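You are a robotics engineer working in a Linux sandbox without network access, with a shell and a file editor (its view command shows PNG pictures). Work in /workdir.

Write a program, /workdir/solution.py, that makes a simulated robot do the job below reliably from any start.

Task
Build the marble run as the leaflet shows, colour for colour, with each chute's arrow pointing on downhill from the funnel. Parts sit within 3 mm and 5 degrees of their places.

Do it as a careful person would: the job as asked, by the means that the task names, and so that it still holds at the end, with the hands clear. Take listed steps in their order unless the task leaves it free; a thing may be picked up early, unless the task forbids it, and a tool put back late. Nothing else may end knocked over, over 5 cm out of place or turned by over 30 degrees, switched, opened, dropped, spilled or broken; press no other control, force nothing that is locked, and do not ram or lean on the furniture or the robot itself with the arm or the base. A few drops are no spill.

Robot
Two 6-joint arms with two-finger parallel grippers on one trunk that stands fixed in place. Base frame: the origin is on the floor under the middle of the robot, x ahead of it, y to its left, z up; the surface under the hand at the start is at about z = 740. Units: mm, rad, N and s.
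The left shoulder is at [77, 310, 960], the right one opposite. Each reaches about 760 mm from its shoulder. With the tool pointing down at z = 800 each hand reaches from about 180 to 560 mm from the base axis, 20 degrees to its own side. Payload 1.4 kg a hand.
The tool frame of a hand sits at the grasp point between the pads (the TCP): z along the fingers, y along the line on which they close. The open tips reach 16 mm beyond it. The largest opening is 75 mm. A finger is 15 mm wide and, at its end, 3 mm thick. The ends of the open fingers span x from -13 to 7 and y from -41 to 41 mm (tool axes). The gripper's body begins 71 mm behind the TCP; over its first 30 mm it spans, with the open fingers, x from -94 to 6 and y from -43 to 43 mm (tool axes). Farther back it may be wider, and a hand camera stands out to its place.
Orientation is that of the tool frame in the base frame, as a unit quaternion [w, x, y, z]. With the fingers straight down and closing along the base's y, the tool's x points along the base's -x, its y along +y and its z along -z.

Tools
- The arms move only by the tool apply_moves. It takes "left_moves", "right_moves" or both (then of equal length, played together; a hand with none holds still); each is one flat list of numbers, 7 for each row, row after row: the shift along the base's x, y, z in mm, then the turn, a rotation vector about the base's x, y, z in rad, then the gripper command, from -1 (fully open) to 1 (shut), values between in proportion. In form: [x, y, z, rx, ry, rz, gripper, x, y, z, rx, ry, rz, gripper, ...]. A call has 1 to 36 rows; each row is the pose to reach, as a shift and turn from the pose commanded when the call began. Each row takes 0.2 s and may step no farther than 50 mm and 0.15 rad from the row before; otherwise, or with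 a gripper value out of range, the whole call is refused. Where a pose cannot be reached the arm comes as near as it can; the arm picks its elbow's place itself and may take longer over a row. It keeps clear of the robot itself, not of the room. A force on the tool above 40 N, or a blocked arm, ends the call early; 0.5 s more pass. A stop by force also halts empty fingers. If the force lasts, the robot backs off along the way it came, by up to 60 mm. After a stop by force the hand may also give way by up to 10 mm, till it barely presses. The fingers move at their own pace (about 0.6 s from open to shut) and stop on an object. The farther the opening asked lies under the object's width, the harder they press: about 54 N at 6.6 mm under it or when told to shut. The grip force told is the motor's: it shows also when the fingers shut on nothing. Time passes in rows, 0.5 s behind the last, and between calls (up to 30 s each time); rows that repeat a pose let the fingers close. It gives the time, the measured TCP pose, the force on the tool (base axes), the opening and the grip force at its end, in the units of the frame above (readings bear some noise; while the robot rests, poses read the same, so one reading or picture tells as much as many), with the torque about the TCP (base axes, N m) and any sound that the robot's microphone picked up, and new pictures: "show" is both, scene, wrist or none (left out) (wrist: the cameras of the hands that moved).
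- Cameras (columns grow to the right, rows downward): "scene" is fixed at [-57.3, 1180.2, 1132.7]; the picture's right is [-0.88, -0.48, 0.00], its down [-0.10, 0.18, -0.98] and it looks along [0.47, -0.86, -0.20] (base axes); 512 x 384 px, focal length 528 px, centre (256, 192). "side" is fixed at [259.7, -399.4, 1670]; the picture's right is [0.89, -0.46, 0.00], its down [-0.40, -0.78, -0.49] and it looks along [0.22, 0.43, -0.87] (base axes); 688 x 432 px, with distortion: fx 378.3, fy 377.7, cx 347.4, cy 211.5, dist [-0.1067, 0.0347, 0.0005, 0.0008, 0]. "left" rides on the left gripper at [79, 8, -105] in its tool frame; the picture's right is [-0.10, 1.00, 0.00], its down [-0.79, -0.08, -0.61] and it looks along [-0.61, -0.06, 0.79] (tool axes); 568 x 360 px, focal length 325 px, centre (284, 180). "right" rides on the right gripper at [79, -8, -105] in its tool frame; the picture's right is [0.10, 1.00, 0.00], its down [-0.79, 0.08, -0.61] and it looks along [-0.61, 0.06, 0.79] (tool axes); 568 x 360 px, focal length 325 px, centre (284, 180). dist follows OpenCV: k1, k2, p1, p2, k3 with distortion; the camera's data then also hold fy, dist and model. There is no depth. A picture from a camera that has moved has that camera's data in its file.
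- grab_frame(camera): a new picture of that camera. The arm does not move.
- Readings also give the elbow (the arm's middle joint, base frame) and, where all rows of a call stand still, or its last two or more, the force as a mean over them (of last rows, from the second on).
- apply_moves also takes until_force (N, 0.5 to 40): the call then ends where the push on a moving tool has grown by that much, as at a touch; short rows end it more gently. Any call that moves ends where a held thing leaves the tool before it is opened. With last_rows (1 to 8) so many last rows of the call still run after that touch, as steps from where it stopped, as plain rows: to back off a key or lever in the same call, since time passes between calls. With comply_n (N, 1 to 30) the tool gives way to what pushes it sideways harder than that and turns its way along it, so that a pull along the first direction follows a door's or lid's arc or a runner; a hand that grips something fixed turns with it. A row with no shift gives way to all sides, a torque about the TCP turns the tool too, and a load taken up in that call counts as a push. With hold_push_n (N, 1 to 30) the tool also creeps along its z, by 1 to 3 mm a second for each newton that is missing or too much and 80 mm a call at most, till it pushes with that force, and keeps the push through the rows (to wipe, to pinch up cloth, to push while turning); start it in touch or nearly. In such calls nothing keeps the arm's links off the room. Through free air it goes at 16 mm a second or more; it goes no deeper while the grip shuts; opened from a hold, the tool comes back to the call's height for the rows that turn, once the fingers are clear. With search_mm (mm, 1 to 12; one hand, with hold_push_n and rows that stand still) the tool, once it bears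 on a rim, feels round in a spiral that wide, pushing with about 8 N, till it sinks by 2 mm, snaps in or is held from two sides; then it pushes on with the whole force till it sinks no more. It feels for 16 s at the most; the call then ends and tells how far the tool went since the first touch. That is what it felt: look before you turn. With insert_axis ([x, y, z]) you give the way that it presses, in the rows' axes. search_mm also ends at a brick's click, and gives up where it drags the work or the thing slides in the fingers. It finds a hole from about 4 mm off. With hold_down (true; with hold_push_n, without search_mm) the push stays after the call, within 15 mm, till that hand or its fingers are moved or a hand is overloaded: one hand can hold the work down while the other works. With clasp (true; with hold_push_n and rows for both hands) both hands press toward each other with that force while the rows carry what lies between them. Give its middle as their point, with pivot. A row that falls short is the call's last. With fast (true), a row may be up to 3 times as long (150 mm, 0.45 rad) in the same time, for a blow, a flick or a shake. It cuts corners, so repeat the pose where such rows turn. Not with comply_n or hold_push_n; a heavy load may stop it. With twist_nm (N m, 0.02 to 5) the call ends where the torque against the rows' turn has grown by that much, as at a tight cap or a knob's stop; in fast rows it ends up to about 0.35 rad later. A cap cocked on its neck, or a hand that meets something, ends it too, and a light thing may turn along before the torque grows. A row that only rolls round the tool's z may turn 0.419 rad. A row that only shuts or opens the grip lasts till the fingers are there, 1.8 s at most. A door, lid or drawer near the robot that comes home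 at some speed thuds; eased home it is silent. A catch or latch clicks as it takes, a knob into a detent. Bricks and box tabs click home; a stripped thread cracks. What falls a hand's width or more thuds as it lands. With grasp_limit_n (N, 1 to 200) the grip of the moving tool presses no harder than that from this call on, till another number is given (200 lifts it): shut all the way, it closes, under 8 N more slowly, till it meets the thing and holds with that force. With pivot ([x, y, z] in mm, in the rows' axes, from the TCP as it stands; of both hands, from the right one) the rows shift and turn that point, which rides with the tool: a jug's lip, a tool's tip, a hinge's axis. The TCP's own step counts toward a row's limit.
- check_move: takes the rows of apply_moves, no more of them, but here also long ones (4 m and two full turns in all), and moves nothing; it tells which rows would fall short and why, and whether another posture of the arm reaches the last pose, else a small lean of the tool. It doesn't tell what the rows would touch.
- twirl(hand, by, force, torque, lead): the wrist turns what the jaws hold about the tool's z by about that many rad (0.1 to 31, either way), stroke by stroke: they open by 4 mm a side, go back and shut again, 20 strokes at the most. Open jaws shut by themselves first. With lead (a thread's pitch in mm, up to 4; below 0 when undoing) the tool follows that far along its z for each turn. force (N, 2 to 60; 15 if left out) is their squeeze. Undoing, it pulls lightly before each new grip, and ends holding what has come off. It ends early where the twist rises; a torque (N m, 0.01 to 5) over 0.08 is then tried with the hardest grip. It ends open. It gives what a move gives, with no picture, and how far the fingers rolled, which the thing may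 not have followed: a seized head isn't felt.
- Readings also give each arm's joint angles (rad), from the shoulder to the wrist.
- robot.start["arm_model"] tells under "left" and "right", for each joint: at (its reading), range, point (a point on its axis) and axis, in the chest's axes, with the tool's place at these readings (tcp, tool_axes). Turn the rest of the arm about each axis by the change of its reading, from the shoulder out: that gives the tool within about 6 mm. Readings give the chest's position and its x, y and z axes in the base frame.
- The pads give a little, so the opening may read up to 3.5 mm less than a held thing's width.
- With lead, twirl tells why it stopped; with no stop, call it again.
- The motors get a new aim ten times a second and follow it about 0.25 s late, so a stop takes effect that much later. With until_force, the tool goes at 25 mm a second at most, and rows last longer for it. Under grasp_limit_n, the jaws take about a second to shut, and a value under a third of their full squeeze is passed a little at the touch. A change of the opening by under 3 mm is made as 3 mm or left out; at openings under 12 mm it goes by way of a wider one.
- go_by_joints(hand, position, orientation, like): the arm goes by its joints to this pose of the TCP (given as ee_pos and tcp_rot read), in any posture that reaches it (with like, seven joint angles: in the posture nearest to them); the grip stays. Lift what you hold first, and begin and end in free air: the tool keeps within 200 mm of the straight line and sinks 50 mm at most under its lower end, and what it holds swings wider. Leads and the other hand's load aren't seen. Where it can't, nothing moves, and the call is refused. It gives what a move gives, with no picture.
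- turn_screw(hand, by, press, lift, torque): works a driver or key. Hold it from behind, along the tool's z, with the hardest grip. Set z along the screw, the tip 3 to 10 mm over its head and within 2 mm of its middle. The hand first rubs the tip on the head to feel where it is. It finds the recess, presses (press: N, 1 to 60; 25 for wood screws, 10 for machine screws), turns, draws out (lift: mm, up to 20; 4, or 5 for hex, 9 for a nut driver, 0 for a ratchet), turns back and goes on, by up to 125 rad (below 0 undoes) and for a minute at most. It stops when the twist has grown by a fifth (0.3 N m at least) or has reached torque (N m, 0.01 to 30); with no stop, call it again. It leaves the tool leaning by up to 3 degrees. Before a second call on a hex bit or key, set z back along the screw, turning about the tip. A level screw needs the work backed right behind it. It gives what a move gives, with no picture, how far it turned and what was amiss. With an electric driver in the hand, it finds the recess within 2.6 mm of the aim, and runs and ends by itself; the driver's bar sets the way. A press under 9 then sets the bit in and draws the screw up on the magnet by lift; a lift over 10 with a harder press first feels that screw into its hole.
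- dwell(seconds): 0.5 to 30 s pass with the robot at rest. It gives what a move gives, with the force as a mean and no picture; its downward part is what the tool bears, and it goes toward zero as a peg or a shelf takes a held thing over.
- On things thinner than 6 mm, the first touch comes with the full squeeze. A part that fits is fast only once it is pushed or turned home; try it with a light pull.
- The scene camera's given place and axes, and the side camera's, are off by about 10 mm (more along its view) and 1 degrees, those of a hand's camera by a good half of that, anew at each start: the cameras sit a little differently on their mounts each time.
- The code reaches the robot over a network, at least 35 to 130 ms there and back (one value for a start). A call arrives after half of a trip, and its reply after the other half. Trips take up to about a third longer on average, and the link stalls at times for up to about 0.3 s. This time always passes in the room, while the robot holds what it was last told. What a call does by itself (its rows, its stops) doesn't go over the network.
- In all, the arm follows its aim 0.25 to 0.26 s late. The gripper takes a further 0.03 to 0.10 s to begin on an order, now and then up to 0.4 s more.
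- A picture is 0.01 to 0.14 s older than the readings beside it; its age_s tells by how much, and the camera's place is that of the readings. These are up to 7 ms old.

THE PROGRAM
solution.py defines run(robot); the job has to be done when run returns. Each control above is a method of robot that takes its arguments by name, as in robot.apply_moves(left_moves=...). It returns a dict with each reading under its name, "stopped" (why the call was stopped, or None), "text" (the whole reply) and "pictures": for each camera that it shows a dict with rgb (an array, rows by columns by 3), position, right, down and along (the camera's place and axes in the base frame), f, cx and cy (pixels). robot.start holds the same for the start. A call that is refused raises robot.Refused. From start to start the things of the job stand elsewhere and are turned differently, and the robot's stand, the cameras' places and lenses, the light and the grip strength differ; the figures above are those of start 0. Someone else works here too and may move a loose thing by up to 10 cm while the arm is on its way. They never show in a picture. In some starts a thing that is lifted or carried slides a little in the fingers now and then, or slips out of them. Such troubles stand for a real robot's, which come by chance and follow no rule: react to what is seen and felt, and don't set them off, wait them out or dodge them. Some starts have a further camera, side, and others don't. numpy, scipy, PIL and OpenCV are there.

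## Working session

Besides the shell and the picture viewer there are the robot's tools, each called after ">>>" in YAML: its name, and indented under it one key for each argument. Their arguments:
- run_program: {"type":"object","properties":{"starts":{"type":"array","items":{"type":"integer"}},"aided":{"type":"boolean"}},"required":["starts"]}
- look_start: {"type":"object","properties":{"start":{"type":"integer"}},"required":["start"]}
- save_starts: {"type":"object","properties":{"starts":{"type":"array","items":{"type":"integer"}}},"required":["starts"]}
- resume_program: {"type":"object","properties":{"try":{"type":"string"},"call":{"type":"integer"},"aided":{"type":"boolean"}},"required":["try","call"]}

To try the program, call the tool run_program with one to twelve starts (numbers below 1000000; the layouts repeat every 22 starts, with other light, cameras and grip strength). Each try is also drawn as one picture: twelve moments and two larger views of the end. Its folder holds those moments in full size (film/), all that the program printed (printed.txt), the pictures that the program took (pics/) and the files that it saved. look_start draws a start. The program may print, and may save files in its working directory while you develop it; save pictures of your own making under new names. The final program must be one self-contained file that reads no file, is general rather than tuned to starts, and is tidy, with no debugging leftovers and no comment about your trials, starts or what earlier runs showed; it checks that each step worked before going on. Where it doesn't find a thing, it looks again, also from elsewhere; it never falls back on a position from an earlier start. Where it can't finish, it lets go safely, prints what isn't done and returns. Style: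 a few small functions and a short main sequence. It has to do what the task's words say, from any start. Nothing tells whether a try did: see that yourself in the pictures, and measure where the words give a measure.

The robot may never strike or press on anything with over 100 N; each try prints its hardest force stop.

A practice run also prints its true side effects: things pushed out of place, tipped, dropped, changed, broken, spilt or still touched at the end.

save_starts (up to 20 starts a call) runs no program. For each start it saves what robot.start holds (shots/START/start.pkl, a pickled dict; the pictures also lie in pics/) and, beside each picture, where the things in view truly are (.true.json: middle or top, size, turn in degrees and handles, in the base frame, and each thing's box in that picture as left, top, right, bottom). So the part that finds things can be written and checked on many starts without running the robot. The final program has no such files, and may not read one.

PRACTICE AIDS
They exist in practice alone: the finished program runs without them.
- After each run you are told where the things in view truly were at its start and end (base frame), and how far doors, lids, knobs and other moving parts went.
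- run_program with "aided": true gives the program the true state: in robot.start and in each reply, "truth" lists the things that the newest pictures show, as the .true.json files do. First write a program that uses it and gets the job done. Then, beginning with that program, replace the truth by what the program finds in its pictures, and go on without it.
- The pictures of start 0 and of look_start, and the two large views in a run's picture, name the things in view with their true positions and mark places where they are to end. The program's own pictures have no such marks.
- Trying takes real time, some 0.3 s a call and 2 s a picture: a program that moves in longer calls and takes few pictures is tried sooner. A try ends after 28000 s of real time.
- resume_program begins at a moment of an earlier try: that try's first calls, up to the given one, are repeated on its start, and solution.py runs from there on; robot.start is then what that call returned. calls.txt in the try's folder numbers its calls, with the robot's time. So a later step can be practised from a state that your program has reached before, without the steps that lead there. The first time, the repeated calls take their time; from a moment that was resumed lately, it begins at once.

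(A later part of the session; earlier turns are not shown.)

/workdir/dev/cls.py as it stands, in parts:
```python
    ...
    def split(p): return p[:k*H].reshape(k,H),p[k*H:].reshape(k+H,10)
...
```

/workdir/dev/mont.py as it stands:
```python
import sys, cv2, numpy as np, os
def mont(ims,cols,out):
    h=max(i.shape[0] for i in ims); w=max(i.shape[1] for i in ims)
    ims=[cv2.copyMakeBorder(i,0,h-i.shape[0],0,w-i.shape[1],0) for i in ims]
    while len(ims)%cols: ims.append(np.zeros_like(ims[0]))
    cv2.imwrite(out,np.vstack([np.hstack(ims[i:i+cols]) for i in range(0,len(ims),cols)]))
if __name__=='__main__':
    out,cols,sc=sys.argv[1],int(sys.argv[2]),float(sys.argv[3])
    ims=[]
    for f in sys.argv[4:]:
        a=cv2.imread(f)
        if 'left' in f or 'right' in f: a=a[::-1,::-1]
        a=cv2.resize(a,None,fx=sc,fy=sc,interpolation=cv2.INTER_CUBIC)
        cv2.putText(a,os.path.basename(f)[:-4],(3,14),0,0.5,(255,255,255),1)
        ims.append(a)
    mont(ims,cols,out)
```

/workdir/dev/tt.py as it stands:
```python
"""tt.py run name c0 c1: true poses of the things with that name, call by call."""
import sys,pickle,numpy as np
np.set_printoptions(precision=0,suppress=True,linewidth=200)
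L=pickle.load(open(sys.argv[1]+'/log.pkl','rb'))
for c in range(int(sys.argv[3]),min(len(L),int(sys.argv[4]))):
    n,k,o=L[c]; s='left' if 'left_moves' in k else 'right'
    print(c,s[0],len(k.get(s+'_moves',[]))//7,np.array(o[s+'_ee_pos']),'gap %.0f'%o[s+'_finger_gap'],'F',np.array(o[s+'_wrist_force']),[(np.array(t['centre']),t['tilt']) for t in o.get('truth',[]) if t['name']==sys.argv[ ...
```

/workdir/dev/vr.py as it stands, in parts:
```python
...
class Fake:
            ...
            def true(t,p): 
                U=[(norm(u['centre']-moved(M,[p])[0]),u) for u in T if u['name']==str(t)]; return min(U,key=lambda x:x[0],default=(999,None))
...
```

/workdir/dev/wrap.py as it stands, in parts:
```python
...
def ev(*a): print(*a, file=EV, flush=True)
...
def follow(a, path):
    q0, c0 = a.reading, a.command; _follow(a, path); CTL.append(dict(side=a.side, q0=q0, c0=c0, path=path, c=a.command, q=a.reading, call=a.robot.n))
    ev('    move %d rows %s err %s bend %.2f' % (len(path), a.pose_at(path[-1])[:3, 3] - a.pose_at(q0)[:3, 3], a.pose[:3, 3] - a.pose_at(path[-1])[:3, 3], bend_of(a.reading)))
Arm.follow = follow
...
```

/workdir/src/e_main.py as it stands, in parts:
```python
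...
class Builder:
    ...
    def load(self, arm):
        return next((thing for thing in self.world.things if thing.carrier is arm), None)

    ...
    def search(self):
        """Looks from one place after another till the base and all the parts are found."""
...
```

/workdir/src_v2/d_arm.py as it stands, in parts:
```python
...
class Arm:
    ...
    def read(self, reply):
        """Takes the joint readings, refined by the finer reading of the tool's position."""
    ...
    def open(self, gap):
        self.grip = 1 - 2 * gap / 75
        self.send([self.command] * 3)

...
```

```bash
cd /workdir; grep -v '^    move' runs/022_start5/ev.txt | grep -E 'PLAN|TROUBLE|CARRIED|base|errors|!' | cut -c1-260
```

```text
  look 1 (call 6) l 1.3s corr [ 3.2 -6.8 -0.4] 5.0deg +white base(592,-16,740) +blue column(412,-58,739) +orange chute(618,208,739) +pink turret(438,-248,739) +purple chute(527,-239,739) +teal chute(603,-208,739) +yellow funnel(711,188,739) +yellow column(400,
errors [ -9.6 -13.5   1.   -0.3  -0.   -0.2  -1.5   3.5  -2. ] [ 4.2 -3.6 -2.  -0.1 -0.5 -0.2  1.8  0.4 -1.4] 14
PLAN t40 call 16 red column(683,-185,739) right cost 11 pitch 48 z 49 to [649.9  40.7 760.5] (('red',), 0) margins 0.82 0.23
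  look 31 (call 117) r 0.3s corr [ 2.7  0.5 -0.3] 0.1deg ?white base a19436 v0.12 f0.63 s0.30 held s0.97 chg 0.8mm 0.1deg viserr [ 8.8 -9.1  2.2]
TROUBLE the red column does not go down
PLAN t193 call 118 red column(637,31,789) right cost 9 pitch 47 z 49 to [460.  60. 740.] None margins 0.06 1.19
  look 33 (call 123) r 0.4s corr [ 0.1 -0.5 -0. ] 0.1deg -pink turret(499,215,739) ?white base a23790 v0.52 f0.80 s0.58 ?yellow funnel a961 v0.52 f0.73 s0.48 held s0.76 chg 2.0mm 0.1deg viserr [-2.1 -1.  -0.6]
  look 34 (call 125) r 0.3s corr [-0.5  0.9  0. ] 0.1deg ~white base(590,-11,740)>white base(647,32,739) ?white base a15837 v0.72 f0.87 s0.54
   CARRIED red column(461,63,739) staged 
  look 35 (call 129) r 0.4s corr [-1.9  5.9  5.2] 0.8deg ~white base(647,32,739)>white base(637,28,740) ~orange chute(610,216,739)>orange chute(614,216,739) ~purple chute(531,-234,739)>purple chute(536,-233,739) ~yellow funnel(701,196,740)>yellow funnel(706,19
PLAN t229 call 133 red column(422,114,739) left cost 10 pitch 50 z 37 to [695.7  79.6 759.8] (('red',), 0) margins 0.54 0.37
  look 39 (call 139) l 0.2s corr [-0.5  0.   0.7] 0.2deg ?white base a987 v0.15 f0.57 s0.35
  look 40 (call 141) l 0.2s corr [-0.6  0.2 -0.1] 0.1deg ?white base a1202 v0.17 f0.60 s0.40
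  look 41 (call 144) l 0.2s corr [-0.4 -0.5 -0.3] 0.2deg ?white base a2140 v0.27 f0.71 s0.47 held s0.95 chg 1.2mm 0.5deg viserr [ 0.2 -1.2 -3.2]
   CARRIED red column(700,77,760) seated [ 0.2 -0.6  0.1]
PLAN t309 call 184 blue column(416,-56,740) right cost 10 pitch 52 z 37 to [690.2 -31.6 760.1] (('blue',), 0) margins 0.60 0.38
  look 57 (call 191) r 0.3s corr [ 0.1 -0.1 -0.6] 0.1deg ?white base a4190 v0.51 f0.55 s0.39
  look 58 (call 194) r 0.2s corr [-0.3 -0.4 -0.6] 0.1deg ?white base a5453 v0.63 f0.62 s0.49 held s0.95 chg 0.3mm 0.1deg viserr [-3.1  0.1 -3.9]
  look 64 (call 215) r 0.1s corr [-3.2 -0.6  0.1] 0.1deg ?white base a36376 v0.43 f0.89 s0.58 held s0.97 chg 0.2mm 0.0deg viserr [-0.9  2.7 -0.8]
   CARRIED blue column(695,-30,759) seated [ 0.3 -0.4 -0.3]
PLAN t384 call 232 yellow column(412,-309,740) right cost 9 pitch 38 z 51 to [586.5 -22.7 761.6] (('yellow',), 0) margins 0.51 0.70
  look 70 (call 236) r 0.1s corr [8.5 2.6 1. ] 1.2deg ~yellow column(412,-309,740)>yellow column(408,-310,740) ?white base a5902 v0.70 f0.66 s0.44
  look 71 (call 238) r 0.3s corr [-0.1  0.8  0.2] 0.1deg ?white base a4687 v0.70 f0.58 s0.45
  look 72 (call 241) r 0.1s corr [-0.2 -0.5 -0.9] 0.2deg ?white base a5155 v0.71 f0.61 s0.47 held s0.94 chg 0.8mm 0.3deg viserr [-1.1 -3.2 -0.1]
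   CARRIED yellow column(590,-21,759) seated [-0.5  0.5 -0.9]
PLAN t427 call 255 green column(500,151,739) left cost 9 pitch 31 z 51 to [595.8  87.9 760.7] (('green',), 0) margins 1.17 0.58
   CARRIED green column(597,88,759) seated [ 0.3 -0.9 -0.5]
PLAN t472 call 282 blue column(453,283,740) right cost 11 pitch 58 z 48 to [701.6 -27.3 807.9] (('blue',), 1) margins 0.34 0.44
   CARRIED blue column(701,-27,808) seated [ 0.  -0.9  0.3]
PLAN t526 call 314 red column(459,62,739) left cost 11 pitch 54 z 36 to [709.   82.5 808.2] (('red',), 1) margins 0.75 0.31
  look 97 (call 319) l 0.2s corr [-0.6  2.2 -0.4] 0.1deg ?white base a10842 v0.64 f0.84 s0.55
  look 98 (call 321) l 0.2s corr [ 0.4  0.1 -0.4] 0.1deg ?white base a6426 v0.66 f0.71 s0.40
  look 99 (call 324) l 0.3s corr [-0.1  0.1 -0.3] 0.1deg ?white base a7995 v0.74 f0.77 s0.47 held s0.85 chg 1.9mm 0.3deg viserr [ 0.  -1.4 -1.3]
   CARRIED red column(707,82,807) seated [ 0.1 -0.5 -0.5]
PLAN t575 call 337 teal chute(610,-200,739) right cost 10 pitch 27 z 43 to [ 490. -120.  740.] None margins 0.63 0.78
   CARRIED teal chute(488,-117,738) staged 
PLAN t618 call 356 teal chute(488,-117,738) right cost 10 pitch 36 z 43 to [596.4  35.1 808.2] (('yellow', 'green'), 1) margins 0.88 0.57
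  look 113 (call 361) r 0.2s corr [-0.6  1.7  0.1] 0.2deg ?white base a8614 v0.66 f0.73 s0.46
  look 114 (call 364) r 0.5s corr [-0.3 -0.2 -1. ] 0.1deg ?white base a10560 v0.76 f0.75 s0.52 held s0.65 chg 15.2mm 11.1deg viserr [-1.3  0.6 -0.6]
   CARRIED teal chute(596,35,806) seated [ 0.1 -0.7 -1.5]
PLAN t669 call 385 red column(519,321,739) left cost 11 pitch 58 z 48 to [709.5  82.4 856. ] (('red',), 2) margins 0.67 0.38
   CARRIED red column(708,83,854) seated [ 0.5 -0.  -1.3]
PLAN t722 call 415 purple chute(532,-230,739) right cost 11 pitch 36 z 43 to [647.3 -22.8 856. ] (('blue', 'yellow'), 2) margins 0.89 0.40
   CARRIED purple chute(648,-23,855) seated [ 1.3  0.9 -0. ]
TROUBLE no part can be brought to its place
TROUBLE no part can be brought to its place
TROUBLE no part can be brought to its place
TROUBLE no part can be brought to its place
TROUBLE no part can be brought to its place
TROUBLE no part can be brought to its place
```

View /workdir/runs/022_start5/film.png

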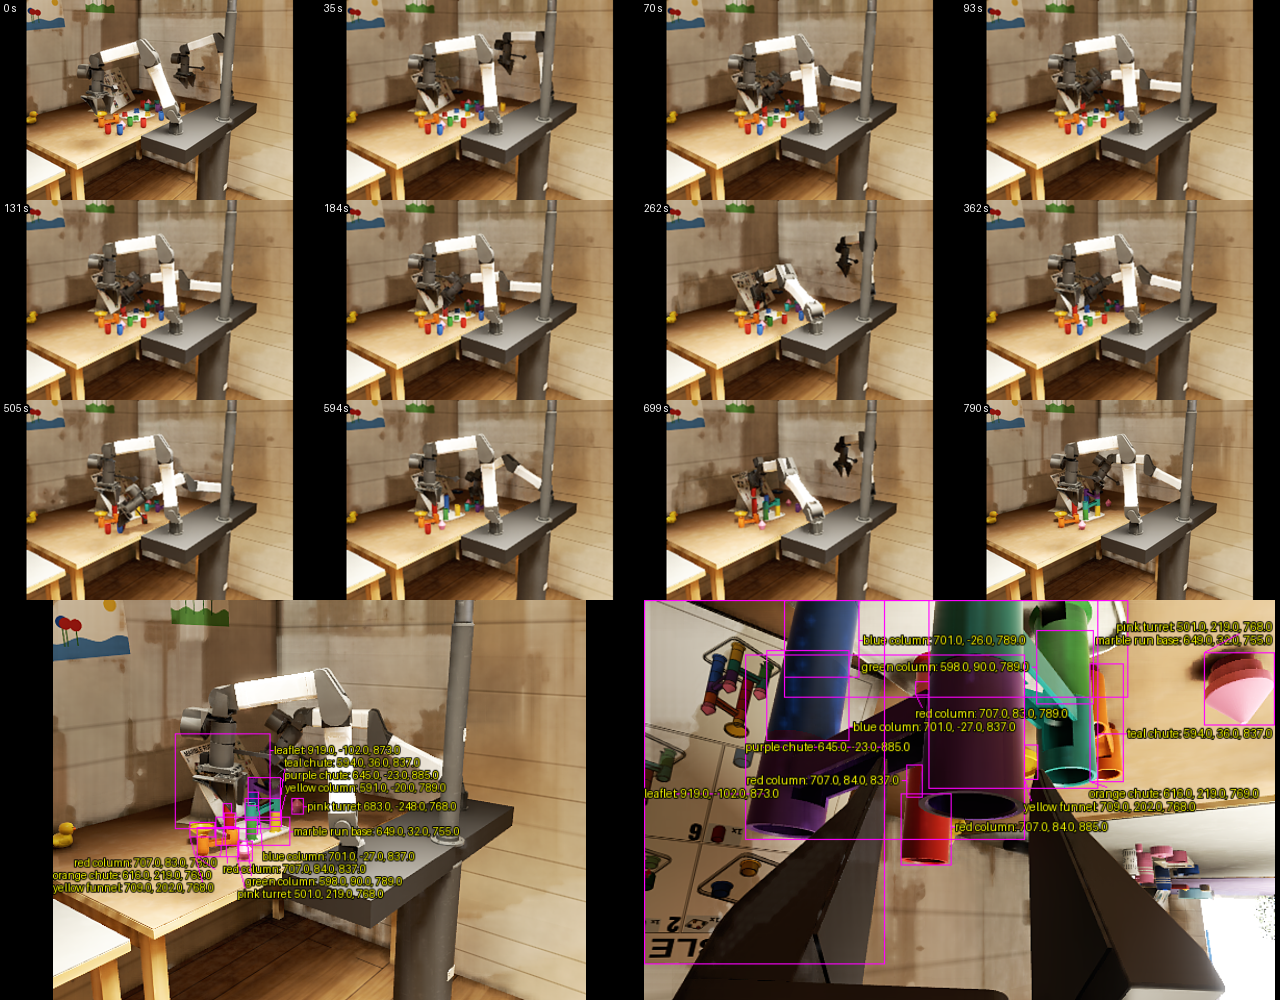

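```bash
cd /workdir; python dev/tt.py 022_start5 "marble run base" 0 130 2>&1 | awk 'NR<8 || NR%8==0' | cut -c1-160 | head -20; grep -v '^    move' runs/022_start5/ev.txt | sed -n '6,45p' | cut -c1-230
```

```text
Traceback (most recent call last):
  File "/workdir/dev/tt.py", line 4, in <module>
    L=pickle.load(open(sys.argv[1]+'/log.pkl','rb'))
                  ~~~~^^^^^^^^^^^^^^^^^^^^^^^^^^^^^
FileNotFoundError: [Errno 2] No such file or directory: '022_start5/log.pkl'
  look 5 (call 16) r 0.2s corr [ 1.4 -3.8 -2.5] 0.2deg +pink turret(682,-251,739)
PLAN t40 call 16 red column(683,-185,739) right cost 11 pitch 48 z 49 to [649.9  40.7 760.5] (('red',), 0) margins 0.82 0.23
  look 6 (call 19) r 0.1s corr [-1.9  1.9 -3.5] 0.4deg
  look 7 (call 21) r 0.2s corr [-0.1 -0.6  0.8] 0.1deg ?pink turret a9211 v0.61 f0.71 s0.58
  look 8 (call 24) r 0.2s corr [-0.2 -0.9 -1.2] 0.1deg ?red column a6957 v0.92 f0.73 s0.55
   homed 1.3 [ 1.   0.9 -0.1]
  look 9 (call 27) r 0.1s corr [-0.   0.4 -1.3] 0.5deg held s0.96 chg 1.6mm 0.3deg viserr [ 0.6  0.9 -0.3]
   picked gap 35.0
  look 10 (call 29) r 0.1s corr [ 0.2 -3.4  0.4] 0.9deg held s0.98 chg 0.3mm 0.3deg viserr [-0.7  0.5 -0.1]
  look 11 (call 31) r 0.1s corr [-2.9 -1.   0.6] 0.2deg held s0.99 chg 0.6mm 0.1deg viserr [ 2.9 -2.3 -0.1]
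  look 12 (call 36) r 0.1s corr [-0.8  0.7 -0. ] 0.2deg held s0.98 chg 0.2mm 0.0deg viserr [ 2.3 -2.4  0.7]
  look 13 (call 41) r 0.2s corr [-0.9 -0.5 -0.3] 0.3deg held s0.99 chg 0.2mm 0.1deg viserr [ 3.2 -3.   1.9]
  look 14 (call 44) r 0.1s corr [-0.2  0.3  0.2] 0.1deg held s0.97 chg 0.4mm 0.1deg viserr [ 3.1 -2.5  1.8]
   homed 0.2 [ 0.1 -0.1  0.   0.   0.   0. ]
  look 15 (call 47) r 0.1s corr [-0.3  0.   1.7] 0.2deg held s0.98 chg 0.2mm 0.2deg viserr [ 1.8 -2.   1.6]
  look 16 (call 50) r 0.1s corr [-1.1 -3.9  0.4] 0.3deg held s0.97 chg 0.3mm 0.3deg viserr [ 2.1 -2.6  3.2]
  look 17 (call 55) r 0.1s corr [-1.   0.3 -1.7] 0.1deg held s0.97 chg 0.0mm 0.1deg viserr [ 3.1 -3.   3.1]
  look 18 (call 60) r 0.1s corr [1.9 0.3 0.9] 0.1deg held s0.98 chg 0.4mm 0.4deg viserr [ 2.3 -3.2  2.6]
  look 19 (call 65) r 0.1s corr [-0.3  1.6  0.3] 0.1deg held s0.97 chg 0.2mm 0.2deg viserr [ 0.9 -2.6  2.4]
   homed 1.3 [-1.  -0.6  0.4 -0.3  0.1  0. ]
  look 20 (call 72) r 0.1s corr [ 0.  -0.1 -1.1] 0.1deg held s0.98 chg 0.5mm 0.0deg viserr [ 2.  -1.6  2.1]
  look 21 (call 75) r 0.1s corr [-1.5 -1.8  0. ] 0.0deg held s0.97 chg 0.2mm 0.2deg viserr [ 2.2 -2.3  2.4]
  look 22 (call 80) r 0.1s corr [-0.1  0.4  0.3] 0.1deg held s0.96 chg 0.1mm 0.3deg viserr [ 2.3 -2.3  2.6]
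   homed 0.4 [ 0.3 -0.3 -0.   0.1  0.1  0. ]
  look 23 (call 83) r 0.1s corr [ 1.3  1.4 -1.2] 0.0deg held s0.99 chg 0.3mm 0.2deg viserr [ 0.7 -1.4  1.4]
  look 24 (call 86) r 0.1s corr [-1.5 -1.8  0.9] 0.1deg held s0.97 chg 0.8mm 0.3deg viserr [ 3.7 -4.7  2.5]
  look 25 (call 89) r 0.1s corr [-0.6 -0.3 -0.3] 0.1deg held s0.99 chg 0.3mm 0.0deg viserr [ 3.1 -3.7  2.5]
   homed 0.6 [-0.1  0.6 -0.1 -0.1  0.2  0. ]
  look 26 (call 92) r 0.1s corr [ 1.2 -0.1  0.2] 0.1deg held s0.98 chg 0.4mm 0.1deg viserr [ 1.6 -1.9  2.3]
  look 27 (call 95) r 0.1s corr [ 0.5 -1.3  0.5] 0.1deg held s0.96 chg 0.3mm 0.1deg viserr [ 2.2 -2.3  1.8]
  look 28 (call 100) r 0.1s corr [-3.6  1.  -0.3] 0.1deg held s0.98 chg 0.1mm 0.1deg viserr [ 2.  -2.1  2. ]
  look 29 (call 105) r 0.1s corr [ 2.3  3.8 -1.2] 0.1deg held s0.99 chg 0.7mm 0.3deg viserr [ 0.7 -3.   1.1]
  look 30 (call 109) r 0.1s corr [-2.1 -1.   1.7] 0.1deg held s0.98 chg 0.2mm 0.3deg viserr [ 1.6 -3.2  2.4]
   homed 7.9 [ 6.5  3.  -3.2  1.3  0.5  0. ]
  look 31 (call 117) r 0.3s corr [ 2.7  0.5 -0.3] 0.1deg ?white base a19436 v0.12 f0.63 s0.30 held s0.97 chg 0.8mm 0.1deg viserr [ 8.8 -9.1  2.2]
TROUBLE the red column does not go down
PLAN t193 call 118 red column(637,31,789) right cost 9 pitch 47 z 49 to [460.  60. 740.] None margins 0.06 1.19
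  look 32 (call 121) r 0.3s corr [ 9.8  5.  -2.1] 0.8deg ?pink turret a2348 v0.86 f0.45 s0.52 held s0.84 chg 1.2mm 0.2deg viserr [-0.3 -1.5 -0.6]
  look 33 (call 123) r 0.4s corr [ 0.1 -0.5 -0. ] 0.1deg -pink turret(499,215,739) ?white base a23790 v0.52 f0.80 s0.58 ?yellow funnel a961 v0.52 f0.73 s0.48 held s0.76 chg 2.0mm 0.1deg viserr [-2.1 -1.  -0.6]
  look 34 (call 125) r 0.3s corr [-0.5  0.9  0. ] 0.1deg ~white base(590,-11,740)>white base(647,32,739) ?white base a15837 v0.72 f0.87 s0.54
```

```bash
cd /workdir; cat dev/tt.py; python dev/tt.py runs/022_start5 "marble run base" 0 130 2>&1 | cut -c1-160 | head -50; python dev/mont.py tmp/m.png 3 0.75 runs/022_start5/v0{11,14,16,29,30,31,32,33,34}.jpg
```

```text
"""tt.py run name c0 c1: true poses of the things with that name, call by call."""
import sys,pickle,numpy as np
np.set_printoptions(precision=0,suppress=True,linewidth=200)
L=pickle.load(open(sys.argv[1]+'/log.pkl','rb'))
for c in range(int(sys.argv[3]),min(len(L),int(sys.argv[4]))):
    n,k,o=L[c]; s='left' if 'left_moves' in k else 'right'
    print(c,s[0],len(k.get(s+'_moves',[]))//7,np.array(o[s+'_ee_pos']),'gap %.0f'%o[s+'_finger_gap'],'F',np.array(o[s+'_wrist_force']),[(np.array(t['centre']),t['tilt']) for t in o.get('truth',[]) if t['name']==sys.argv[2]] if o.get('pictures') else '')
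0 r 0 [ 316. -238.  955.] gap 75 F [-1. -1.  1.] [(array([592.,  -7., 755.]), 0)]
1 r 0 [ 316. -238.  955.] gap 75 F [1. 0. 0.] 
2 r 0 [ 316. -238.  955.] gap 75 F [-0. -0.  0.] 
3 l 3 [357. 480. 954.] gap 0 F [ 0. -0. -0.] 
4 r 13 [ 306. -437. 1002.] gap 75 F [ 2. -1. -0.] 
5 l 21 [ 407.   60. 1010.] gap 0 F [-8.  6. -5.] 
6 l 1 [ 407.   60. 1011.] gap 0 F [-6.  5. -5.] [(array([592.,  -7., 755.]), 0)]
7 l 15 [ 356.  301. 1032.] gap 0 F [ 6. -1.  3.] 
8 l 1 [ 356.  301. 1032.] gap 0 F [ 5. -0.  3.] [(array([592.,  -7., 755.]), 0)]
9 r 3 [ 305. -437. 1003.] gap 0 F [-2.  1. -3.] 
10 l 11 [312. 435. 999.] gap 0 F [6. 2. 3.] 
11 r 22 [ 407.  -60. 1009.] gap 0 F [-11. -10.  -8.] 
12 r 1 [ 407.  -60. 1009.] gap 0 F [-7. -6. -4.] [(array([592.,  -7., 755.]), 0)]
13 r 16 [ 351. -298. 1030.] gap 0 F [7. 1. 6.] 
14 r 1 [ 351. -298. 1030.] gap 0 F [4. 0. 3.] [(array([592.,  -7., 755.]), 0)]
15 r 12 [ 464. -171. 1008.] gap 0 F [-6. -2. -3.] 
16 r 1 [ 464. -171. 1008.] gap 0 F [-7. -2. -3.] [(array([592.,  -7., 755.]), 0)]
17 r 3 [ 464. -172. 1009.] gap 54 F [0. 0. 0.] 
18 r 18 [ 677. -181.  834.] gap 54 F [-3. -0.  2.] 
19 r 1 [ 676. -181.  834.] gap 54 F [0. 0. 2.] [(array([592.,  -7., 755.]), 0)]
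20 r 6 [ 678. -181.  799.] gap 54 F [2. 1. 1.] 
21 r 1 [ 678. -181.  798.] gap 54 F [1. 0. 3.] [(array([592.,  -7., 755.]), 0)]
22 r 2 [ 680. -180.  798.] gap 54 F [-3.  0.  3.] 
23 r 2 [ 679. -181.  798.] gap 54 F [ 5.  1. -1.] 
24 r 1 [ 679. -181.  797.] gap 54 F [ 3.  1. -1.] [(array([592.,  -7., 755.]), 0)]
25 r 3 [ 679. -181.  797.] gap 35 F [ 5.  1. -1.] 
26 r 3 [ 678. -182.  813.] gap 35 F [ 1. -1. -4.] 
27 r 1 [ 678. -182.  813.] gap 35 F [-1.  0. -4.] [(array([592.,  -7., 755.]), 0)]
28 r 22 [641.  46. 847.] gap 35 F [-12.  -8.   1.] 
29 r 1 [641.  46. 848.] gap 35 F [-8. -6.  1.] [(array([592.,  -7., 755.]), 0)]
30 r 6 [645.  48. 834.] gap 35 F [-10.  -7.  -0.] 
31 r 1 [645.  48. 834.] gap 35 F [-10.  -5.   0.] [(array([592.,  -7., 755.]), 0)]
32 r 2 [649.  50. 838.] gap 35 F [ 6.  3. -1.] 
33 r 2 [647.  49. 832.] gap 35 F [-8. -5. -0.] 
34 r 2 [650.  51. 842.] gap 35 F [7. 4. 1.] 
35 r 2 [648.  50. 837.] gap 35 F [-2. -1. -1.] 
36 r 1 [648.  50. 837.] gap 35 F [-1. -0.  0.] [(array([592.,  -7., 755.]), 0)]
37 r 2 [648.  51. 837.] gap 35 F [13.  7. -2.] 
38 r 2 [647.  48. 835.] gap 35 F [-9. -4. -1.] 
39 r 2 [647.  49. 836.] gap 35 F [ 6.  3. -0.] 
40 r 2 [647.  48. 834.] gap 35 F [ 8.  4. -2.] 
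41 r 1 [647.  48. 834.] gap 35 F [ 7.  4. -1.] [(array([592.,  -7., 755.]), 0)]
42 r 2 [650.  49. 842.] gap 35 F [-6. -4. -1.] 
43 r 2 [650.  50. 839.] gap 35 F [8. 4. 0.] 
44 r 1 [650.  50. 839.] gap 35 F [ 7.  4. -2.] [(array([592.,  -7., 755.]), 0)]
45 r 5 [649.  50. 828.] gap 35 F [-16. -10.   1.] 
46 r 3 [657.  52. 828.] gap 35 F [12.  8.  4.] 
47 r 1 [657.  52. 828.] gap 35 F [7. 5. 4.] [(array([594.,  -6., 755.]), 0)]
48 r 4 [656.  53. 848.] gap 35 F [-10.  -5.  -2.] 
49 r 14 [650.  50. 833.] gap 35 F [-8. -6.  0.] 
```

View /workdir/tmp/m.png

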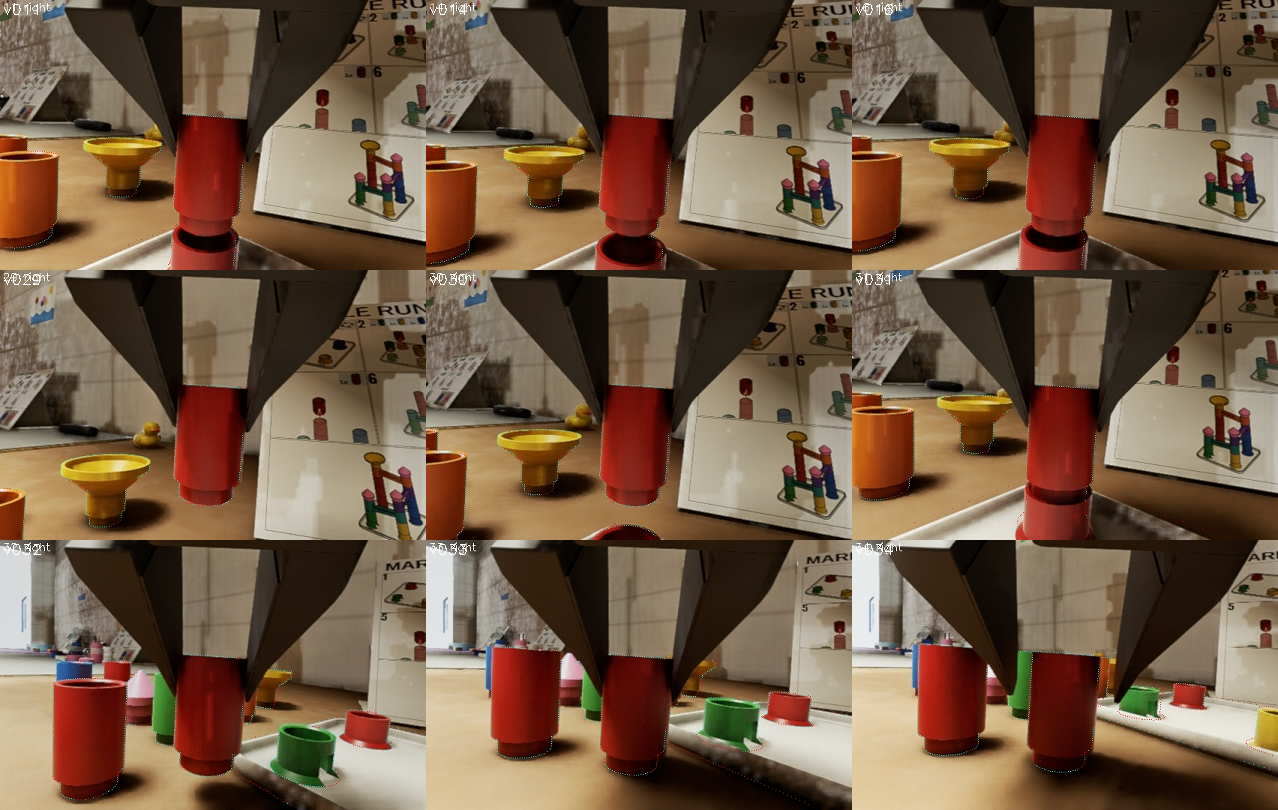

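```bash
cd /workdir; python dev/tt.py runs/022_start5 "marble run base" 44 136 2>&1 | cut -c1-130 | grep -E 'array|^(4[5-9]|10[6-9]|11[0-9]) '; awk '/look 14 /,/look 17 /' runs/022_start5/ev.txt | cut -c1-160;  awk '/look 29 /,/look 32 /' runs/022_start5/ev.txt | cut -c1-160
```

```text
44 r 1 [650.  50. 839.] gap 35 F [ 7.  4. -2.] [(array([592.,  -7., 755.]), 0)]
45 r 5 [649.  50. 828.] gap 35 F [-16. -10.   1.] 
46 r 3 [657.  52. 828.] gap 35 F [12.  8.  4.] 
47 r 1 [657.  52. 828.] gap 35 F [7. 5. 4.] [(array([594.,  -6., 755.]), 0)]
48 r 4 [656.  53. 848.] gap 35 F [-10.  -5.  -2.] 
49 r 14 [650.  50. 833.] gap 35 F [-8. -6.  0.] 
50 r 1 [651.  50. 833.] gap 35 F [-7. -5.  0.] [(array([594.,  -5., 755.]), 0)]
55 r 1 [648.  49. 830.] gap 35 F [ 8.  6. -2.] [(array([594.,  -5., 755.]), 0)]
60 r 1 [651.  52. 841.] gap 35 F [-4. -3. -2.] [(array([594.,  -5., 755.]), 0)]
65 r 1 [656.  54. 858.] gap 35 F [-6. -4.  0.] [(array([594.,  -5., 755.]), 0)]
72 r 1 [655.  54. 830.] gap 35 F [9. 6. 1.] [(array([595.,  -5., 755.]), 0)]
75 r 1 [649.  51. 828.] gap 35 F [ 2.  1. -0.] [(array([595.,  -5., 755.]), 0)]
80 r 1 [655.  54. 836.] gap 35 F [-1. -0.  0.] [(array([595.,  -5., 755.]), 0)]
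83 r 1 [656.  55. 830.] gap 35 F [10.  7.  1.] [(array([596.,  -4., 755.]), 0)]
86 r 1 [648.  50. 820.] gap 35 F [ 6.  4. -2.] [(array([593.,  -6., 755.]), 0)]
89 r 1 [652.  52. 830.] gap 35 F [ 7.  4. -2.] [(array([594.,  -5., 755.]), 0)]
92 r 1 [657.  56. 830.] gap 35 F [ 1.  1. -0.] [(array([596.,  -4., 755.]), 0)]
95 r 1 [651.  54. 829.] gap 35 F [5. 3. 1.] [(array([596.,  -4., 755.]), 0)]
100 r 1 [653.  54. 836.] gap 35 F [ 1. -0.  1.] [(array([596.,  -4., 755.]), 0)]
105 r 1 [664.  58. 867.] gap 35 F [2. 1. 0.] [(array([594.,  -5., 755.]), 0)]
106 r 2 [658.  53. 849.] gap 35 F [-8. -4.  0.] 
107 r 2 [662.  56. 861.] gap 35 F [-4. -1.  1.] 
108 r 2 [658.  53. 849.] gap 35 F [-3. -3.  2.] 
109 r 1 [659.  54. 850.] gap 35 F [ 0. -0.  2.] [(array([594.,  -5., 755.]), 0)]
110 r 2 [652.  50. 830.] gap 35 F [-3. -1.  1.] 
111 r 2 [653.  51. 828.] gap 35 F [3. 2. 0.] 
112 r 2 [650.  49. 820.] gap 35 F [-4. -3.  2.] 
113 r 2 [650.  50. 819.] gap 35 F [ 0. -0.  2.] 
114 r 2 [645.  46. 811.] gap 35 F [ 0.  0. -2.] 
115 r 34 [646.  48. 820.] gap 35 F [-1. -1.  0.] 
116 r 29 [645.  46. 826.] gap 35 F [ 0. -0. -1.] 
117 r 1 [645.  46. 825.] gap 35 F [-4. -2. -0.] [(array([587., -11., 755.]), 0)]
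118 r 8 [641.  44. 847.] gap 35 F [-10.  -6.   0.] 
119 r 34 [544.  81. 889.] gap 35 F [12.  9. -0.] 
121 r 1 [459.  74. 816.] gap 35 F [-0. -0.  2.] [(array([586., -11., 755.]), 0)]
123 r 1 [451.  69. 798.] gap 35 F [2. 1. 3.] [(array([586., -11., 755.]), 0)]
125 r 1 [451.  69. 796.] gap 54 F [-0.  0.  2.] [(array([635.,  30., 755.]), 0)]
129 r 1 [ 458. -166. 1019.] gap 0 F [-2. -1. -2.] [(array([635.,  30., 755.]), 0)]
131 r 1 [ 282.  -32. 1025.] gap 0 F [3. 4. 2.] [(array([635.,  30., 755.]), 0)]
133 r 1 [ 392.  -64. 1008.] gap 0 F [-2. -1. -0.] [(array([635.,  30., 755.]), 0)]
  look 14 (call 44) r 0.1s corr [-0.2  0.3  0.2] 0.1deg held s0.97 chg 0.4mm 0.1deg viserr [ 3.1 -2.5  1.8]
   homed 0.2 [ 0.1 -0.1  0.   0.   0.   0. ]
    move 5 rows [ -2.6  -1.6 -14.5] err [0.9 2.5 3.3] bend 0.35
    move 3 rows [  0.5  -1.6 -11. ] err [ 7.8  3.8 11.2] bend 0.36
  look 15 (call 47) r 0.1s corr [-0.3  0.   1.7] 0.2deg held s0.98 chg 0.2mm 0.2deg viserr [ 1.8 -2.   1.6]
    move 3 rows [ 0.  0. 16.] err [-0.2  0.8  3.8] bend 0.33
    move 14 rows [ -6.   -3.7 -14. ] err [-0.1  0.5 -0.2] bend 0.17
  look 16 (call 50) r 0.1s corr [-1.1 -3.9  0.4] 0.3deg held s0.97 chg 0.3mm 0.3deg viserr [ 2.1 -2.6  3.2]
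    move 2 rows [ 3.7  3.8 11.1] err [ 3.5  2.4 12. ] bend 0.07
    move 2 rows [ -3.6  -2.2 -10.4] err [ -7.6  -4.3 -16.7] bend 0.00
    move 2 rows [ 9.4  5.4 27.2] err [-11.   -6.  -29.1] bend 0.16
    move 2 rows [10.6  6.  27.2] err [ -7.7  -6.3 -24.6] bend 0.18
  look 17 (call 55) r 0.1s corr [-1.   0.3 -1.7] 0.1deg held s0.97 chg 0.0mm 0.1deg viserr [ 3.1 -3.   3.1]
  look 29 (call 105) r 0.1s corr [ 2.3  3.8 -1.2] 0.1deg held s0.99 chg 0.7mm 0.3deg viserr [ 0.7 -3.   1.1]
    move 2 rows [ -7.8  -6.2 -23.6] err [1.1 0.8 5.5] bend 0.17
    move 2 rows [1.1 0.4 2.6] err [3.9 2.2 9.7] bend 0.06
    move 2 rows [ -4.7  -2.8 -13.8] err [0.6 0.3 1.4] bend 0.05
  look 30 (call 109) r 0.1s corr [-2.1 -1.   1.7] 0.1deg held s0.98 chg 0.2mm 0.3deg viserr [ 1.6 -3.2  2.4]
    move 2 rows [3.2 1.9 9.8] err [-11.1  -5.7 -29.2] bend 0.08
    move 2 rows [11.   6.2 31.2] err [ -9.9  -5.4 -33.6] bend 0.07
    move 2 rows [ 8.6  4.8 23.8] err [-11.2  -6.7 -31.8] bend 0.08
    move 2 rows [10.6  6.4 29.1] err [-11.2  -5.8 -29.7] bend 0.09
   homed 7.9 [ 6.5  3.  -3.2  1.3  0.5  0. ]
    move 2 rows [0.7 0.4 3.4] err [ -5.7  -3.9 -11.3] bend 0.00
    move 63 rows [-1.  -1.6  2.6] err [ 1.1  1.3 12.3] bend 0.12
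  look 31 (call 117) r 0.3s corr [ 2.7  0.5 -0.3] 0.1deg ?white base a19436 v0.12 f0.63 s0.30 held s0.97 chg 0.8mm 0.1deg viserr [ 8.8 -9.1  2.2]
    move 8 rows [-1.8 -1.1 13.7] err [-1.9 -0.8  8. ] bend 0.18
TROUBLE the red column does not go down
PLAN t193 call 118 red column(637,31,789) right cost 9 pitch 47 z 49 to [460.  60. 740.] None margins 0.06 1.19
    move 46 rows [-179.1   26.   -28.1] err [-2.8  1.2 -1.7] bend 1.52
  look 32 (call 121) r 0.3s corr [ 9.8  5.  -2.1] 0.8deg ?pink turret a2348 v0.86 f0.45 s0.52 held s0.84 chg 1.2mm 0.2deg viserr [-0.3 -1.5 -0.6]
```

```bash
cd /workdir; cat > dev/st.py <<'EOF'
"""st.py runs...: per leg: planned margins, least read bend, attempts."""
import sys,re
for run in sys.argv[1:]:
    txt=open(run+'/ev.txt').read()
    for blk in txt.split('PLAN ')[1:]:
        head=blk.split('\n')[0]
        m=re.search(r'call (\d+) (\w+ \w+)\((.*?)\) (\w+) cost (\w+) pitch (\d+) z (\S+) to \[(.*?)\] (.*) margins (\S+) (\S+)',head)
        if not m: continue
        after=blk.split('picked gap')[-1] if 'picked gap' in blk else ''
        after=after.split('CARRIED')[0]
        bends=[float(x) for x in re.findall(r'bend (\S+)',after)]
        homed=re.findall(r'homed (\S+)',after)
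        looks=len(re.findall(r'  look ',after))
        tr=re.findall(r'TROUBLE (.*)',blk)
        print(run[5:],m[1],m[2],m[4][0],'p',m[6],m[9].replace(' ',''),'m',m[10],m[11],'bend %.2f'%min(bends or [9]),'looks',looks,'homed',','.join(homed),*tr[:1])
EOF
python dev/st.py runs/020* runs/021* runs/022* | grep -v None | sort -k10,10 -t' ' | awk '{print}' > tmp/st.txt; python - <<'EOF'
import re
rows=[]
for l in open('/workdir/tmp/st.txt'):
    m=re.search(r' m (\S+) (\S+) bend (\S+) looks (\d+) homed (\S*)',l)
    if m and float(m[3])<9: rows.append((float(m[2]),float(m[3]),int(m[4]),len(m[5].split(',')),l.strip()))
rows.sort()
for r in rows:
    if r[0]<0.4 or r[3]>1: print(r[4][:150])
print(len(rows), sum(r[3]>1 for r in rows))
EOF
python dev/tt.py runs/019_start5 "marble run base" 0 600 | grep array | awk '{print $1,$(NF-3),$(NF-2),$(NF-1)}' | awk 'NR%12==1' | tr '\n' ';'
```

```text
022_start7 228 red column r p 59 (('red',),2) m 0.46 0.19 bend 0.32 looks 5 homed 0.2
022_start5 16 red column r p 48 (('red',),0) m 0.82 0.23 bend 0.00 looks 22 homed 0.2,1.3,0.4,0.6,7.9 the red column does not go down
021_start2 183 teal chute r p 54 (('yellow','green'),1) m 0.49 0.23 bend 0.19 looks 24 homed 0.4,0.7,2.6,0.9,1.1 the teal chute does not go down
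020_start0 279 red column r p 59 (('red',),2) m 0.74 0.24 bend 0.13 looks 6 homed 0.6
021_start2 16 red column r p 64 (('red',),0) m 0.79 0.29 bend 0.27 looks 6 homed 0.4,0.3
022_start5 314 red column l p 54 (('red',),1) m 0.75 0.31 bend 0.33 looks 5 homed 1.0
021_start1 198 red column r p 64 (('red',),2) m 0.71 0.32 bend 0.51 looks 4 homed 0.3
022_start3 267 purple chute r p 36 (('blue','yellow'),2) m 0.68 0.34 bend 0.21 looks 6 homed 1.1
021_start4 212 blue column l p 48 (('blue',),1) m 0.35 0.34 bend 0.58 looks 6 homed 0.7
022_start5 133 red column l p 50 (('red',),0) m 0.54 0.37 bend 0.27 looks 14 homed 0.8,0.7,0.5,0.4
021_start4 439 pink turret r p 52 (('blue',),4) m 0.59 0.37 bend 0.47 looks 5 homed 0.3
022_start5 184 blue column r p 52 (('blue',),0) m 0.60 0.38 bend 0.29 looks 11 homed 0.2,0.5
022_start5 385 red column l p 58 (('red',),2) m 0.67 0.38 bend 0.37 looks 6 homed 0.6
022_start6 294 red column l p 54 (('red',),2) m 0.78 0.38 bend 0.47 looks 5 homed 0.8
022_start6 459 yellow funnel l p 62 (('red',),4) m 1.01 0.38 bend 0.47 looks 5 homed 0.5
021_start2 391 orange chute l p 54 (('red','blue'),3) m 0.91 0.39 bend 0.57 looks 7 homed 0.7
022_start6 40 blue column r p 45 (('blue',),0) m 0.90 0.40 bend 0.45 looks 8 homed 0.2,0.6
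022_start7 274 orange chute l p 45 (('red','blue'),3) m 1.17 0.46 bend 0.20 looks 24 homed 1.1,0.7,0.9,0.6,1.0 the orange chute does not go down
021_start4 371 orange chute l p 45 (('red','blue'),3) m 0.90 0.52 bend 0.58 looks 16 homed 0.6,0.7,1.4,0.8
022_start3 296 orange chute l p 45 (('red','blue'),3) m 1.18 0.53 bend 0.49 looks 12 homed 0.8,1.0,0.8
022_start7 417 pink turret r p 54 (('blue',),4) m 0.11 0.54 bend 0.68 looks 19 homed 0.5,0.4,0.7,1.1
021_start4 14 red column l p 38 (('red',),0) m 0.91 0.56 bend 0.83 looks 7 homed 0.7,0.8
021_start1 287 pink turret r p 52 (('blue',),4) m 0.57 0.57 bend 0.52 looks 9 homed 0.4,0.7
021_start4 44 blue column r p 45 (('blue',),0) m 0.74 0.57 bend 0.74 looks 19 homed 0.6,0.5,0.6,0.4,0.8 the blue column does not go down
022_start3 37 blue column l p 45 (('blue',),0) m 1.09 0.58 bend 0.72 looks 12 homed 0.7,0.6
021_start4 120 blue column r p 45 (('blue',),0) m 0.74 0.60 bend 0.79 looks 10 homed 0.2,0.4
022_start7 40 blue column l p 38 (('blue',),0) m 1.04 0.64 bend 0.41 looks 8 homed 0.4,0.2
022_start6 117 green column l p 31 (('green',),0) m 0.93 0.79 bend 0.92 looks 15 homed 0.8,0.7,0.5,0.1
022_start7 71 yellow column r p 31 (('yellow',),0) m 0.71 0.82 bend 1.07 looks 9 homed 0.7,0.3
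021_start4 182 green column l p 31 (('green',),0) m 0.84 0.91 bend 1.29 looks 8 homed 0.4,0.5
021_start2 98 green column l p 31 (('green',),0) m 0.97 0.94 bend 1.13 looks 8 homed 0.5,0.8
022_start3 119 green column l p 31 (('green',),0) m 1.27 1.23 bend 1.39 looks 8 homed 0.9,0.1
123 21
0 [(array([592., -7., 755.]),;
```

```bash
cd /workdir; python - <<'EOF'
import json,glob,pickle
for s in range(22):
    fs=glob.glob(f'shots/{s}/pics/*.true.json'); T={}
    for f in fs:
        d=json.load(open(f)); d=d if isinstance(d,list) else d.get('things',d)
        for t in d:
            if 'base' in t['name']: T=t
    print(s,T.get('centre'),T.get('yaw'),end=' | ')
EOF
cat dev/p1.py | head -60
```

```text
0 [574.0, 42.0, 755.0] -95.0 | 1 [603.0, 48.0, 755.0] -114.0 | 2 [609.0, 53.0, 755.0] -110.0 | 3 [571.0, 51.0, 755.0] -91.0 | 4 [569.0, 44.0, 755.0] -79.0 | 5 [592.0, -7.0, 755.0] -94.0 | 6 [626.0, 50.0, 755.0] -110.0 | 7 [546.0, 67.0, 755.0] -99.0 | 8 [590.0, 24.0, 755.0] -89.0 | 9 [631.0, 60.0, 755.0] -96.0 | 10 [580.0, 50.0, 755.0] -69.0 | 11 [570.0, 57.0, 755.0] -80.0 | 12 [560.0, 50.0, 755.0] -96.0 | 13 [619.0, 19.0, 755.0] -83.0 | 14 [612.0, 59.0, 755.0] -74.0 | 15 [531.0, -100.0, 755.0] -77.0 | 16 [563.0, 45.0, 755.0] -72.0 | 17 [609.0, 50.0, 755.0] -109.0 | 18 [604.0, 16.0, 755.0] -86.0 | 19 [546.0, 60.0, 755.0] -80.0 | 20 [541.0, 52.0, 755.0] -87.0 | 21 [586.0, -17.0, 755.0] -82.0 | import sys,time,glob,pickle,os; sys.path.insert(0,'dev')
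from lay import layout
for f in sorted(glob.glob('src/*.py')): exec(compile(open(f).read(),f,'exec'))
np.set_printoptions(precision=1,suppress=True,linewidth=200)
class Fake:
    def __init__(s,st): s.start=st
def things_of(s):
    out=[]
    for t in layout(s):
        c,k=t['name'].split()[0],t['name'].split()[-1]
        if k in DRUMS: out.append(Thing(c,k,shift((*t['centre'][:2],740))@turn(Z,np.radians(t['yaw']))))
    return out
def desc(l,room):
    o=[]
    for P in (l.start,l.end):
        T=P@l.grasp; q=solve_joints(l.arm.side,T)
        o.append('(%d,%d,%d) c%d m%.2f j%.1f,%.1f'%(*P[:3,3],room.clearance(moved(T,hand_points(l.arm.mount,l.hold.opening))),min(l.arm.leeway(raised(T,HOVER)),l.arm.leeway(T)),q[4],q[5]))
    return '%s p%d z%d %s > %s'%(l.arm.side[0],np.degrees(np.arccos(-l.grasp[2,2])),l.grasp[2,3],*o)
def builder(s,err=None):
    b=Builder(Fake(pickle.load(open(f'shots/{s}/start.pkl','rb'))))
    for t in things_of(s):
        b.world.put(t,t.pose,RESTING)
        if t.kind=='base': b.world.base=t
    if err is not None:
        for a in b.arms: C=a.first_spread(); a.correct(C[6]/C[6,6]*np.radians(err))
    return b
def simulate(b,th):
    w=b.world; n=0; worst=0
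    while b.planner.open_places() and n<30:
        n+=1
        try: l=b.planner.next_leg()
        except Trouble as e: print('  TROUBLE',e,b.planner.open_places()); break
        p,pl=l.part,l.place; worst=max(worst,l.cost)
        if l.cost>th or pl is None or p.place: print(' ',p,pl and pl[2:],int(l.cost),desc(l,b.room(p)))
        w.put(p,l.end,RESTING); p.place=pl
        if pl: w.put(p,l.end,SEATED,w.base)
    return n,worst
if __name__=='__main__':
  for s in map(int,sys.argv[1:]):
    t0=time.time(); print('== layout',s); n,worst=simulate(builder(s,eval(os.environ.get('ERR','None'))),float(os.environ.get('TH',0)))
    print('  legs',n,'time %.1f'%(time.time()-t0),flush=True)
```

```bash
cd /workdir; python - <<'EOF'
import re,glob
for run in sorted(glob.glob('runs/02[012]*')):
    txt=open(run+'/ev.txt').read(); n=0
    for blk in txt.split('PLAN ')[1:]:
        head=blk.split('\n')[0]; n+=1
        L=re.findall(r'look (\d+) \(call (\d+)\).*held s(\S+) chg (\S+)mm (\S+)deg',blk)
        for i,l in enumerate(L):
            if float(l[3])>4 or float(l[4])>4: print(run[5:],'leg',n,re.search(r'call \d+ (\w+ \w+)',head)[1],'look#',i,l)
EOF
grep -h '!' runs/02[012]*/ev.txt | cut -c1-200
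```

```text
020_start0 leg 12 red column look# 0 ('73', '207', '0.97', '6.7', '0.3')
020_start0 leg 13 teal chute look# 0 ('82', '233', '0.84', '4.4', '5.5')
020_start0 leg 16 purple chute look# 1 ('115', '323', '0.90', '4.6', '3.9')
020_start1 leg 7 yellow column look# 0 ('39', '106', '0.74', '1.6', '11.5')
021_start1 leg 8 teal chute look# 1 ('61', '168', '0.96', '25.5', '25.4')
021_start1 leg 16 yellow funnel look# 1 ('131', '373', '0.66', '6.2', '4.4')
021_start2 leg 7 teal chute look# 1 ('67', '195', '0.80', '9.7', '7.8')
021_start2 leg 7 teal chute look# 7 ('73', '220', '0.61', '6.3', '4.8')
021_start2 leg 7 teal chute look# 8 ('74', '223', '0.97', '6.4', '4.6')
021_start2 leg 7 teal chute look# 11 ('77', '236', '0.66', '6.5', '5.0')
021_start2 leg 7 teal chute look# 12 ('78', '239', '0.97', '6.4', '4.7')
021_start2 leg 7 teal chute look# 16 ('82', '261', '0.62', '6.3', '4.8')
021_start2 leg 7 teal chute look# 17 ('83', '264', '0.93', '6.5', '4.7')
021_start2 leg 7 teal chute look# 20 ('86', '277', '0.69', '6.7', '5.1')
021_start2 leg 7 teal chute look# 21 ('87', '280', '0.98', '6.5', '4.8')
021_start2 leg 7 teal chute look# 24 ('90', '293', '0.68', '6.5', '5.0')
021_start2 leg 8 teal chute look# 0 ('91', '297', '0.75', '5.7', '4.3')
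021_start4 leg 10 teal chute look# 0 ('103', '297', '0.43', '6.0', '4.0')
021_start4 leg 10 teal chute look# 2 ('105', '301', '0.40', '5.8', '5.0')
021_start4 leg 10 teal chute look# 3 ('106', '305', '0.93', '15.7', '9.7')
021_start4 leg 17 yellow funnel look# 0 ('180', '534', '0.57', '5.6', '4.4')
021_start4 leg 17 yellow funnel look# 5 ('185', '550', '0.74', '4.1', '3.1')
022_start3 leg 8 teal chute look# 0 ('79', '224', '0.84', '12.6', '10.5')
022_start5 leg 9 teal chute look# 0 ('107', '346', '0.90', '7.5', '7.4')
022_start5 leg 10 teal chute look# 0 ('114', '364', '0.65', '15.2', '11.1')
022_start6 leg 3 yellow column look# 0 ('28', '82', '0.94', '3.4', '9.5')
022_start6 leg 9 teal chute look# 0 ('80', '235', '1.00', '4.5', '3.9')
022_start6 leg 10 teal chute look# 0 ('89', '257', '0.83', '10.3', '7.6')
022_start6 leg 15 orange chute look# 0 ('132', '376', '0.93', '12.6', '9.2')
022_start7 leg 8 teal chute look# 0 ('74', '214', '0.99', '15.7', '12.4')
022_start7 leg 10 purple chute look# 0 ('92', '259', '0.99', '4.7', '3.9')
022_start7 leg 11 orange chute look# 22 ('123', '366', '0.83', '4.3', '1.9')
022_start7 leg 11 orange chute look# 23 ('124', '370', '0.94', '5.2', '1.8')
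022_start7 leg 11 orange chute look# 24 ('125', '377', '0.83', '6.3', '2.4')
022_start7 leg 12 orange chute look# 0 ('126', '380', '0.74', '4.6', '1.9')
022_start7 leg 13 orange chute look# 0 ('132', '395', '0.94', '4.4', '2.8')
022_start7 leg 14 pink turret look# 9 ('152', '452', '0.76', '2.3', '4.6')
   ! call 123 stopped in row 7 (right hand): the force on the tool passed its limit at 40 N (the readings are from after the stop); the commanded pose is now the measured one ['stops so far: 1, the ha
   ! call 124 None ['stops so far: 1, the hardest at 40 N']
   ! call 125 stopped in row 3 (right hand): the force on the tool passed its limit at 40 N (the readings are from after the stop); the commanded pose is now the measured one ['stops so far: 2, the ha
   ! call 126 None ['stops so far: 2, the hardest at 40 N']
   ! call 127 None ['stops so far: 2, the hardest at 40 N']
   ! call 128 None ['stops so far: 2, the hardest at 40 N']
   ! call 129 None ['stops so far: 2, the hardest at 40 N']
   ! call 130 None ['stops so far: 2, the hardest at 40 N']
   ! call 131 None ['stops so far: 2, the hardest at 40 N']
   ! call 132 None ['stops so far: 2, the hardest at 40 N']
   ! call 133 None ['stops so far: 2, the hardest at 40 N']
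   ! call 134 None ['stops so far: 2, the hardest at 40 N']
   ! call 135 None ['stops so far: 2, the hardest at 40 N']
   ! call 136 None ['stops so far: 2, the hardest at 40 N']
   ! call 137 None ['stops so far: 2, the hardest at 40 N']
   ! call 138 None ['stops so far: 2, the hardest at 40 N']
   ! call 139 None ['stops so far: 2, the hardest at 40 N']
   ! call 140 None ['stops so far: 2, the hardest at 40 N']
   ! call 141 None ['stops so far: 2, the hardest at 40 N']
   ! call 142 None ['stops so far: 2, the hardest at 40 N']
   ! call 143 None ['stops so far: 2, the hardest at 40 N']
   ! call 144 None ['stops so far: 2, the hardest at 40 N']
   ! call 145 None ['stops so far: 2, the hardest at 40 N']
   ! call 146 None ['stops so far: 2, the hardest at 40 N']
   ! call 147 None ['stops so far: 2, the hardest at 40 N']
   ! call 148 None ['stops so far: 2, the hardest at 40 N']
   ! call 149 None ['stops so far: 2, the hardest at 40 N']
   ! call 150 None ['stops so far: 2, the hardest at 40 N']
   ! call 151 None ['stops so far: 2, the hardest at 40 N']
   ! call 152 None ['stops so far: 2, the hardest at 40 N']
   ! call 153 None ['stops so far: 2, the hardest at 40 N']
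   ! call 154 None ['stops so far: 2, the hardest at 40 N']
   ! call 155 None ['stops so far: 2, the hardest at 40 N']
   ! call 185 stopped in row 9 (right hand): the held thing left the tool; the commanded pose is now the measured one ['heard: thud', 'stopped in row 9 (right hand): the held thing left the tool; the 
```

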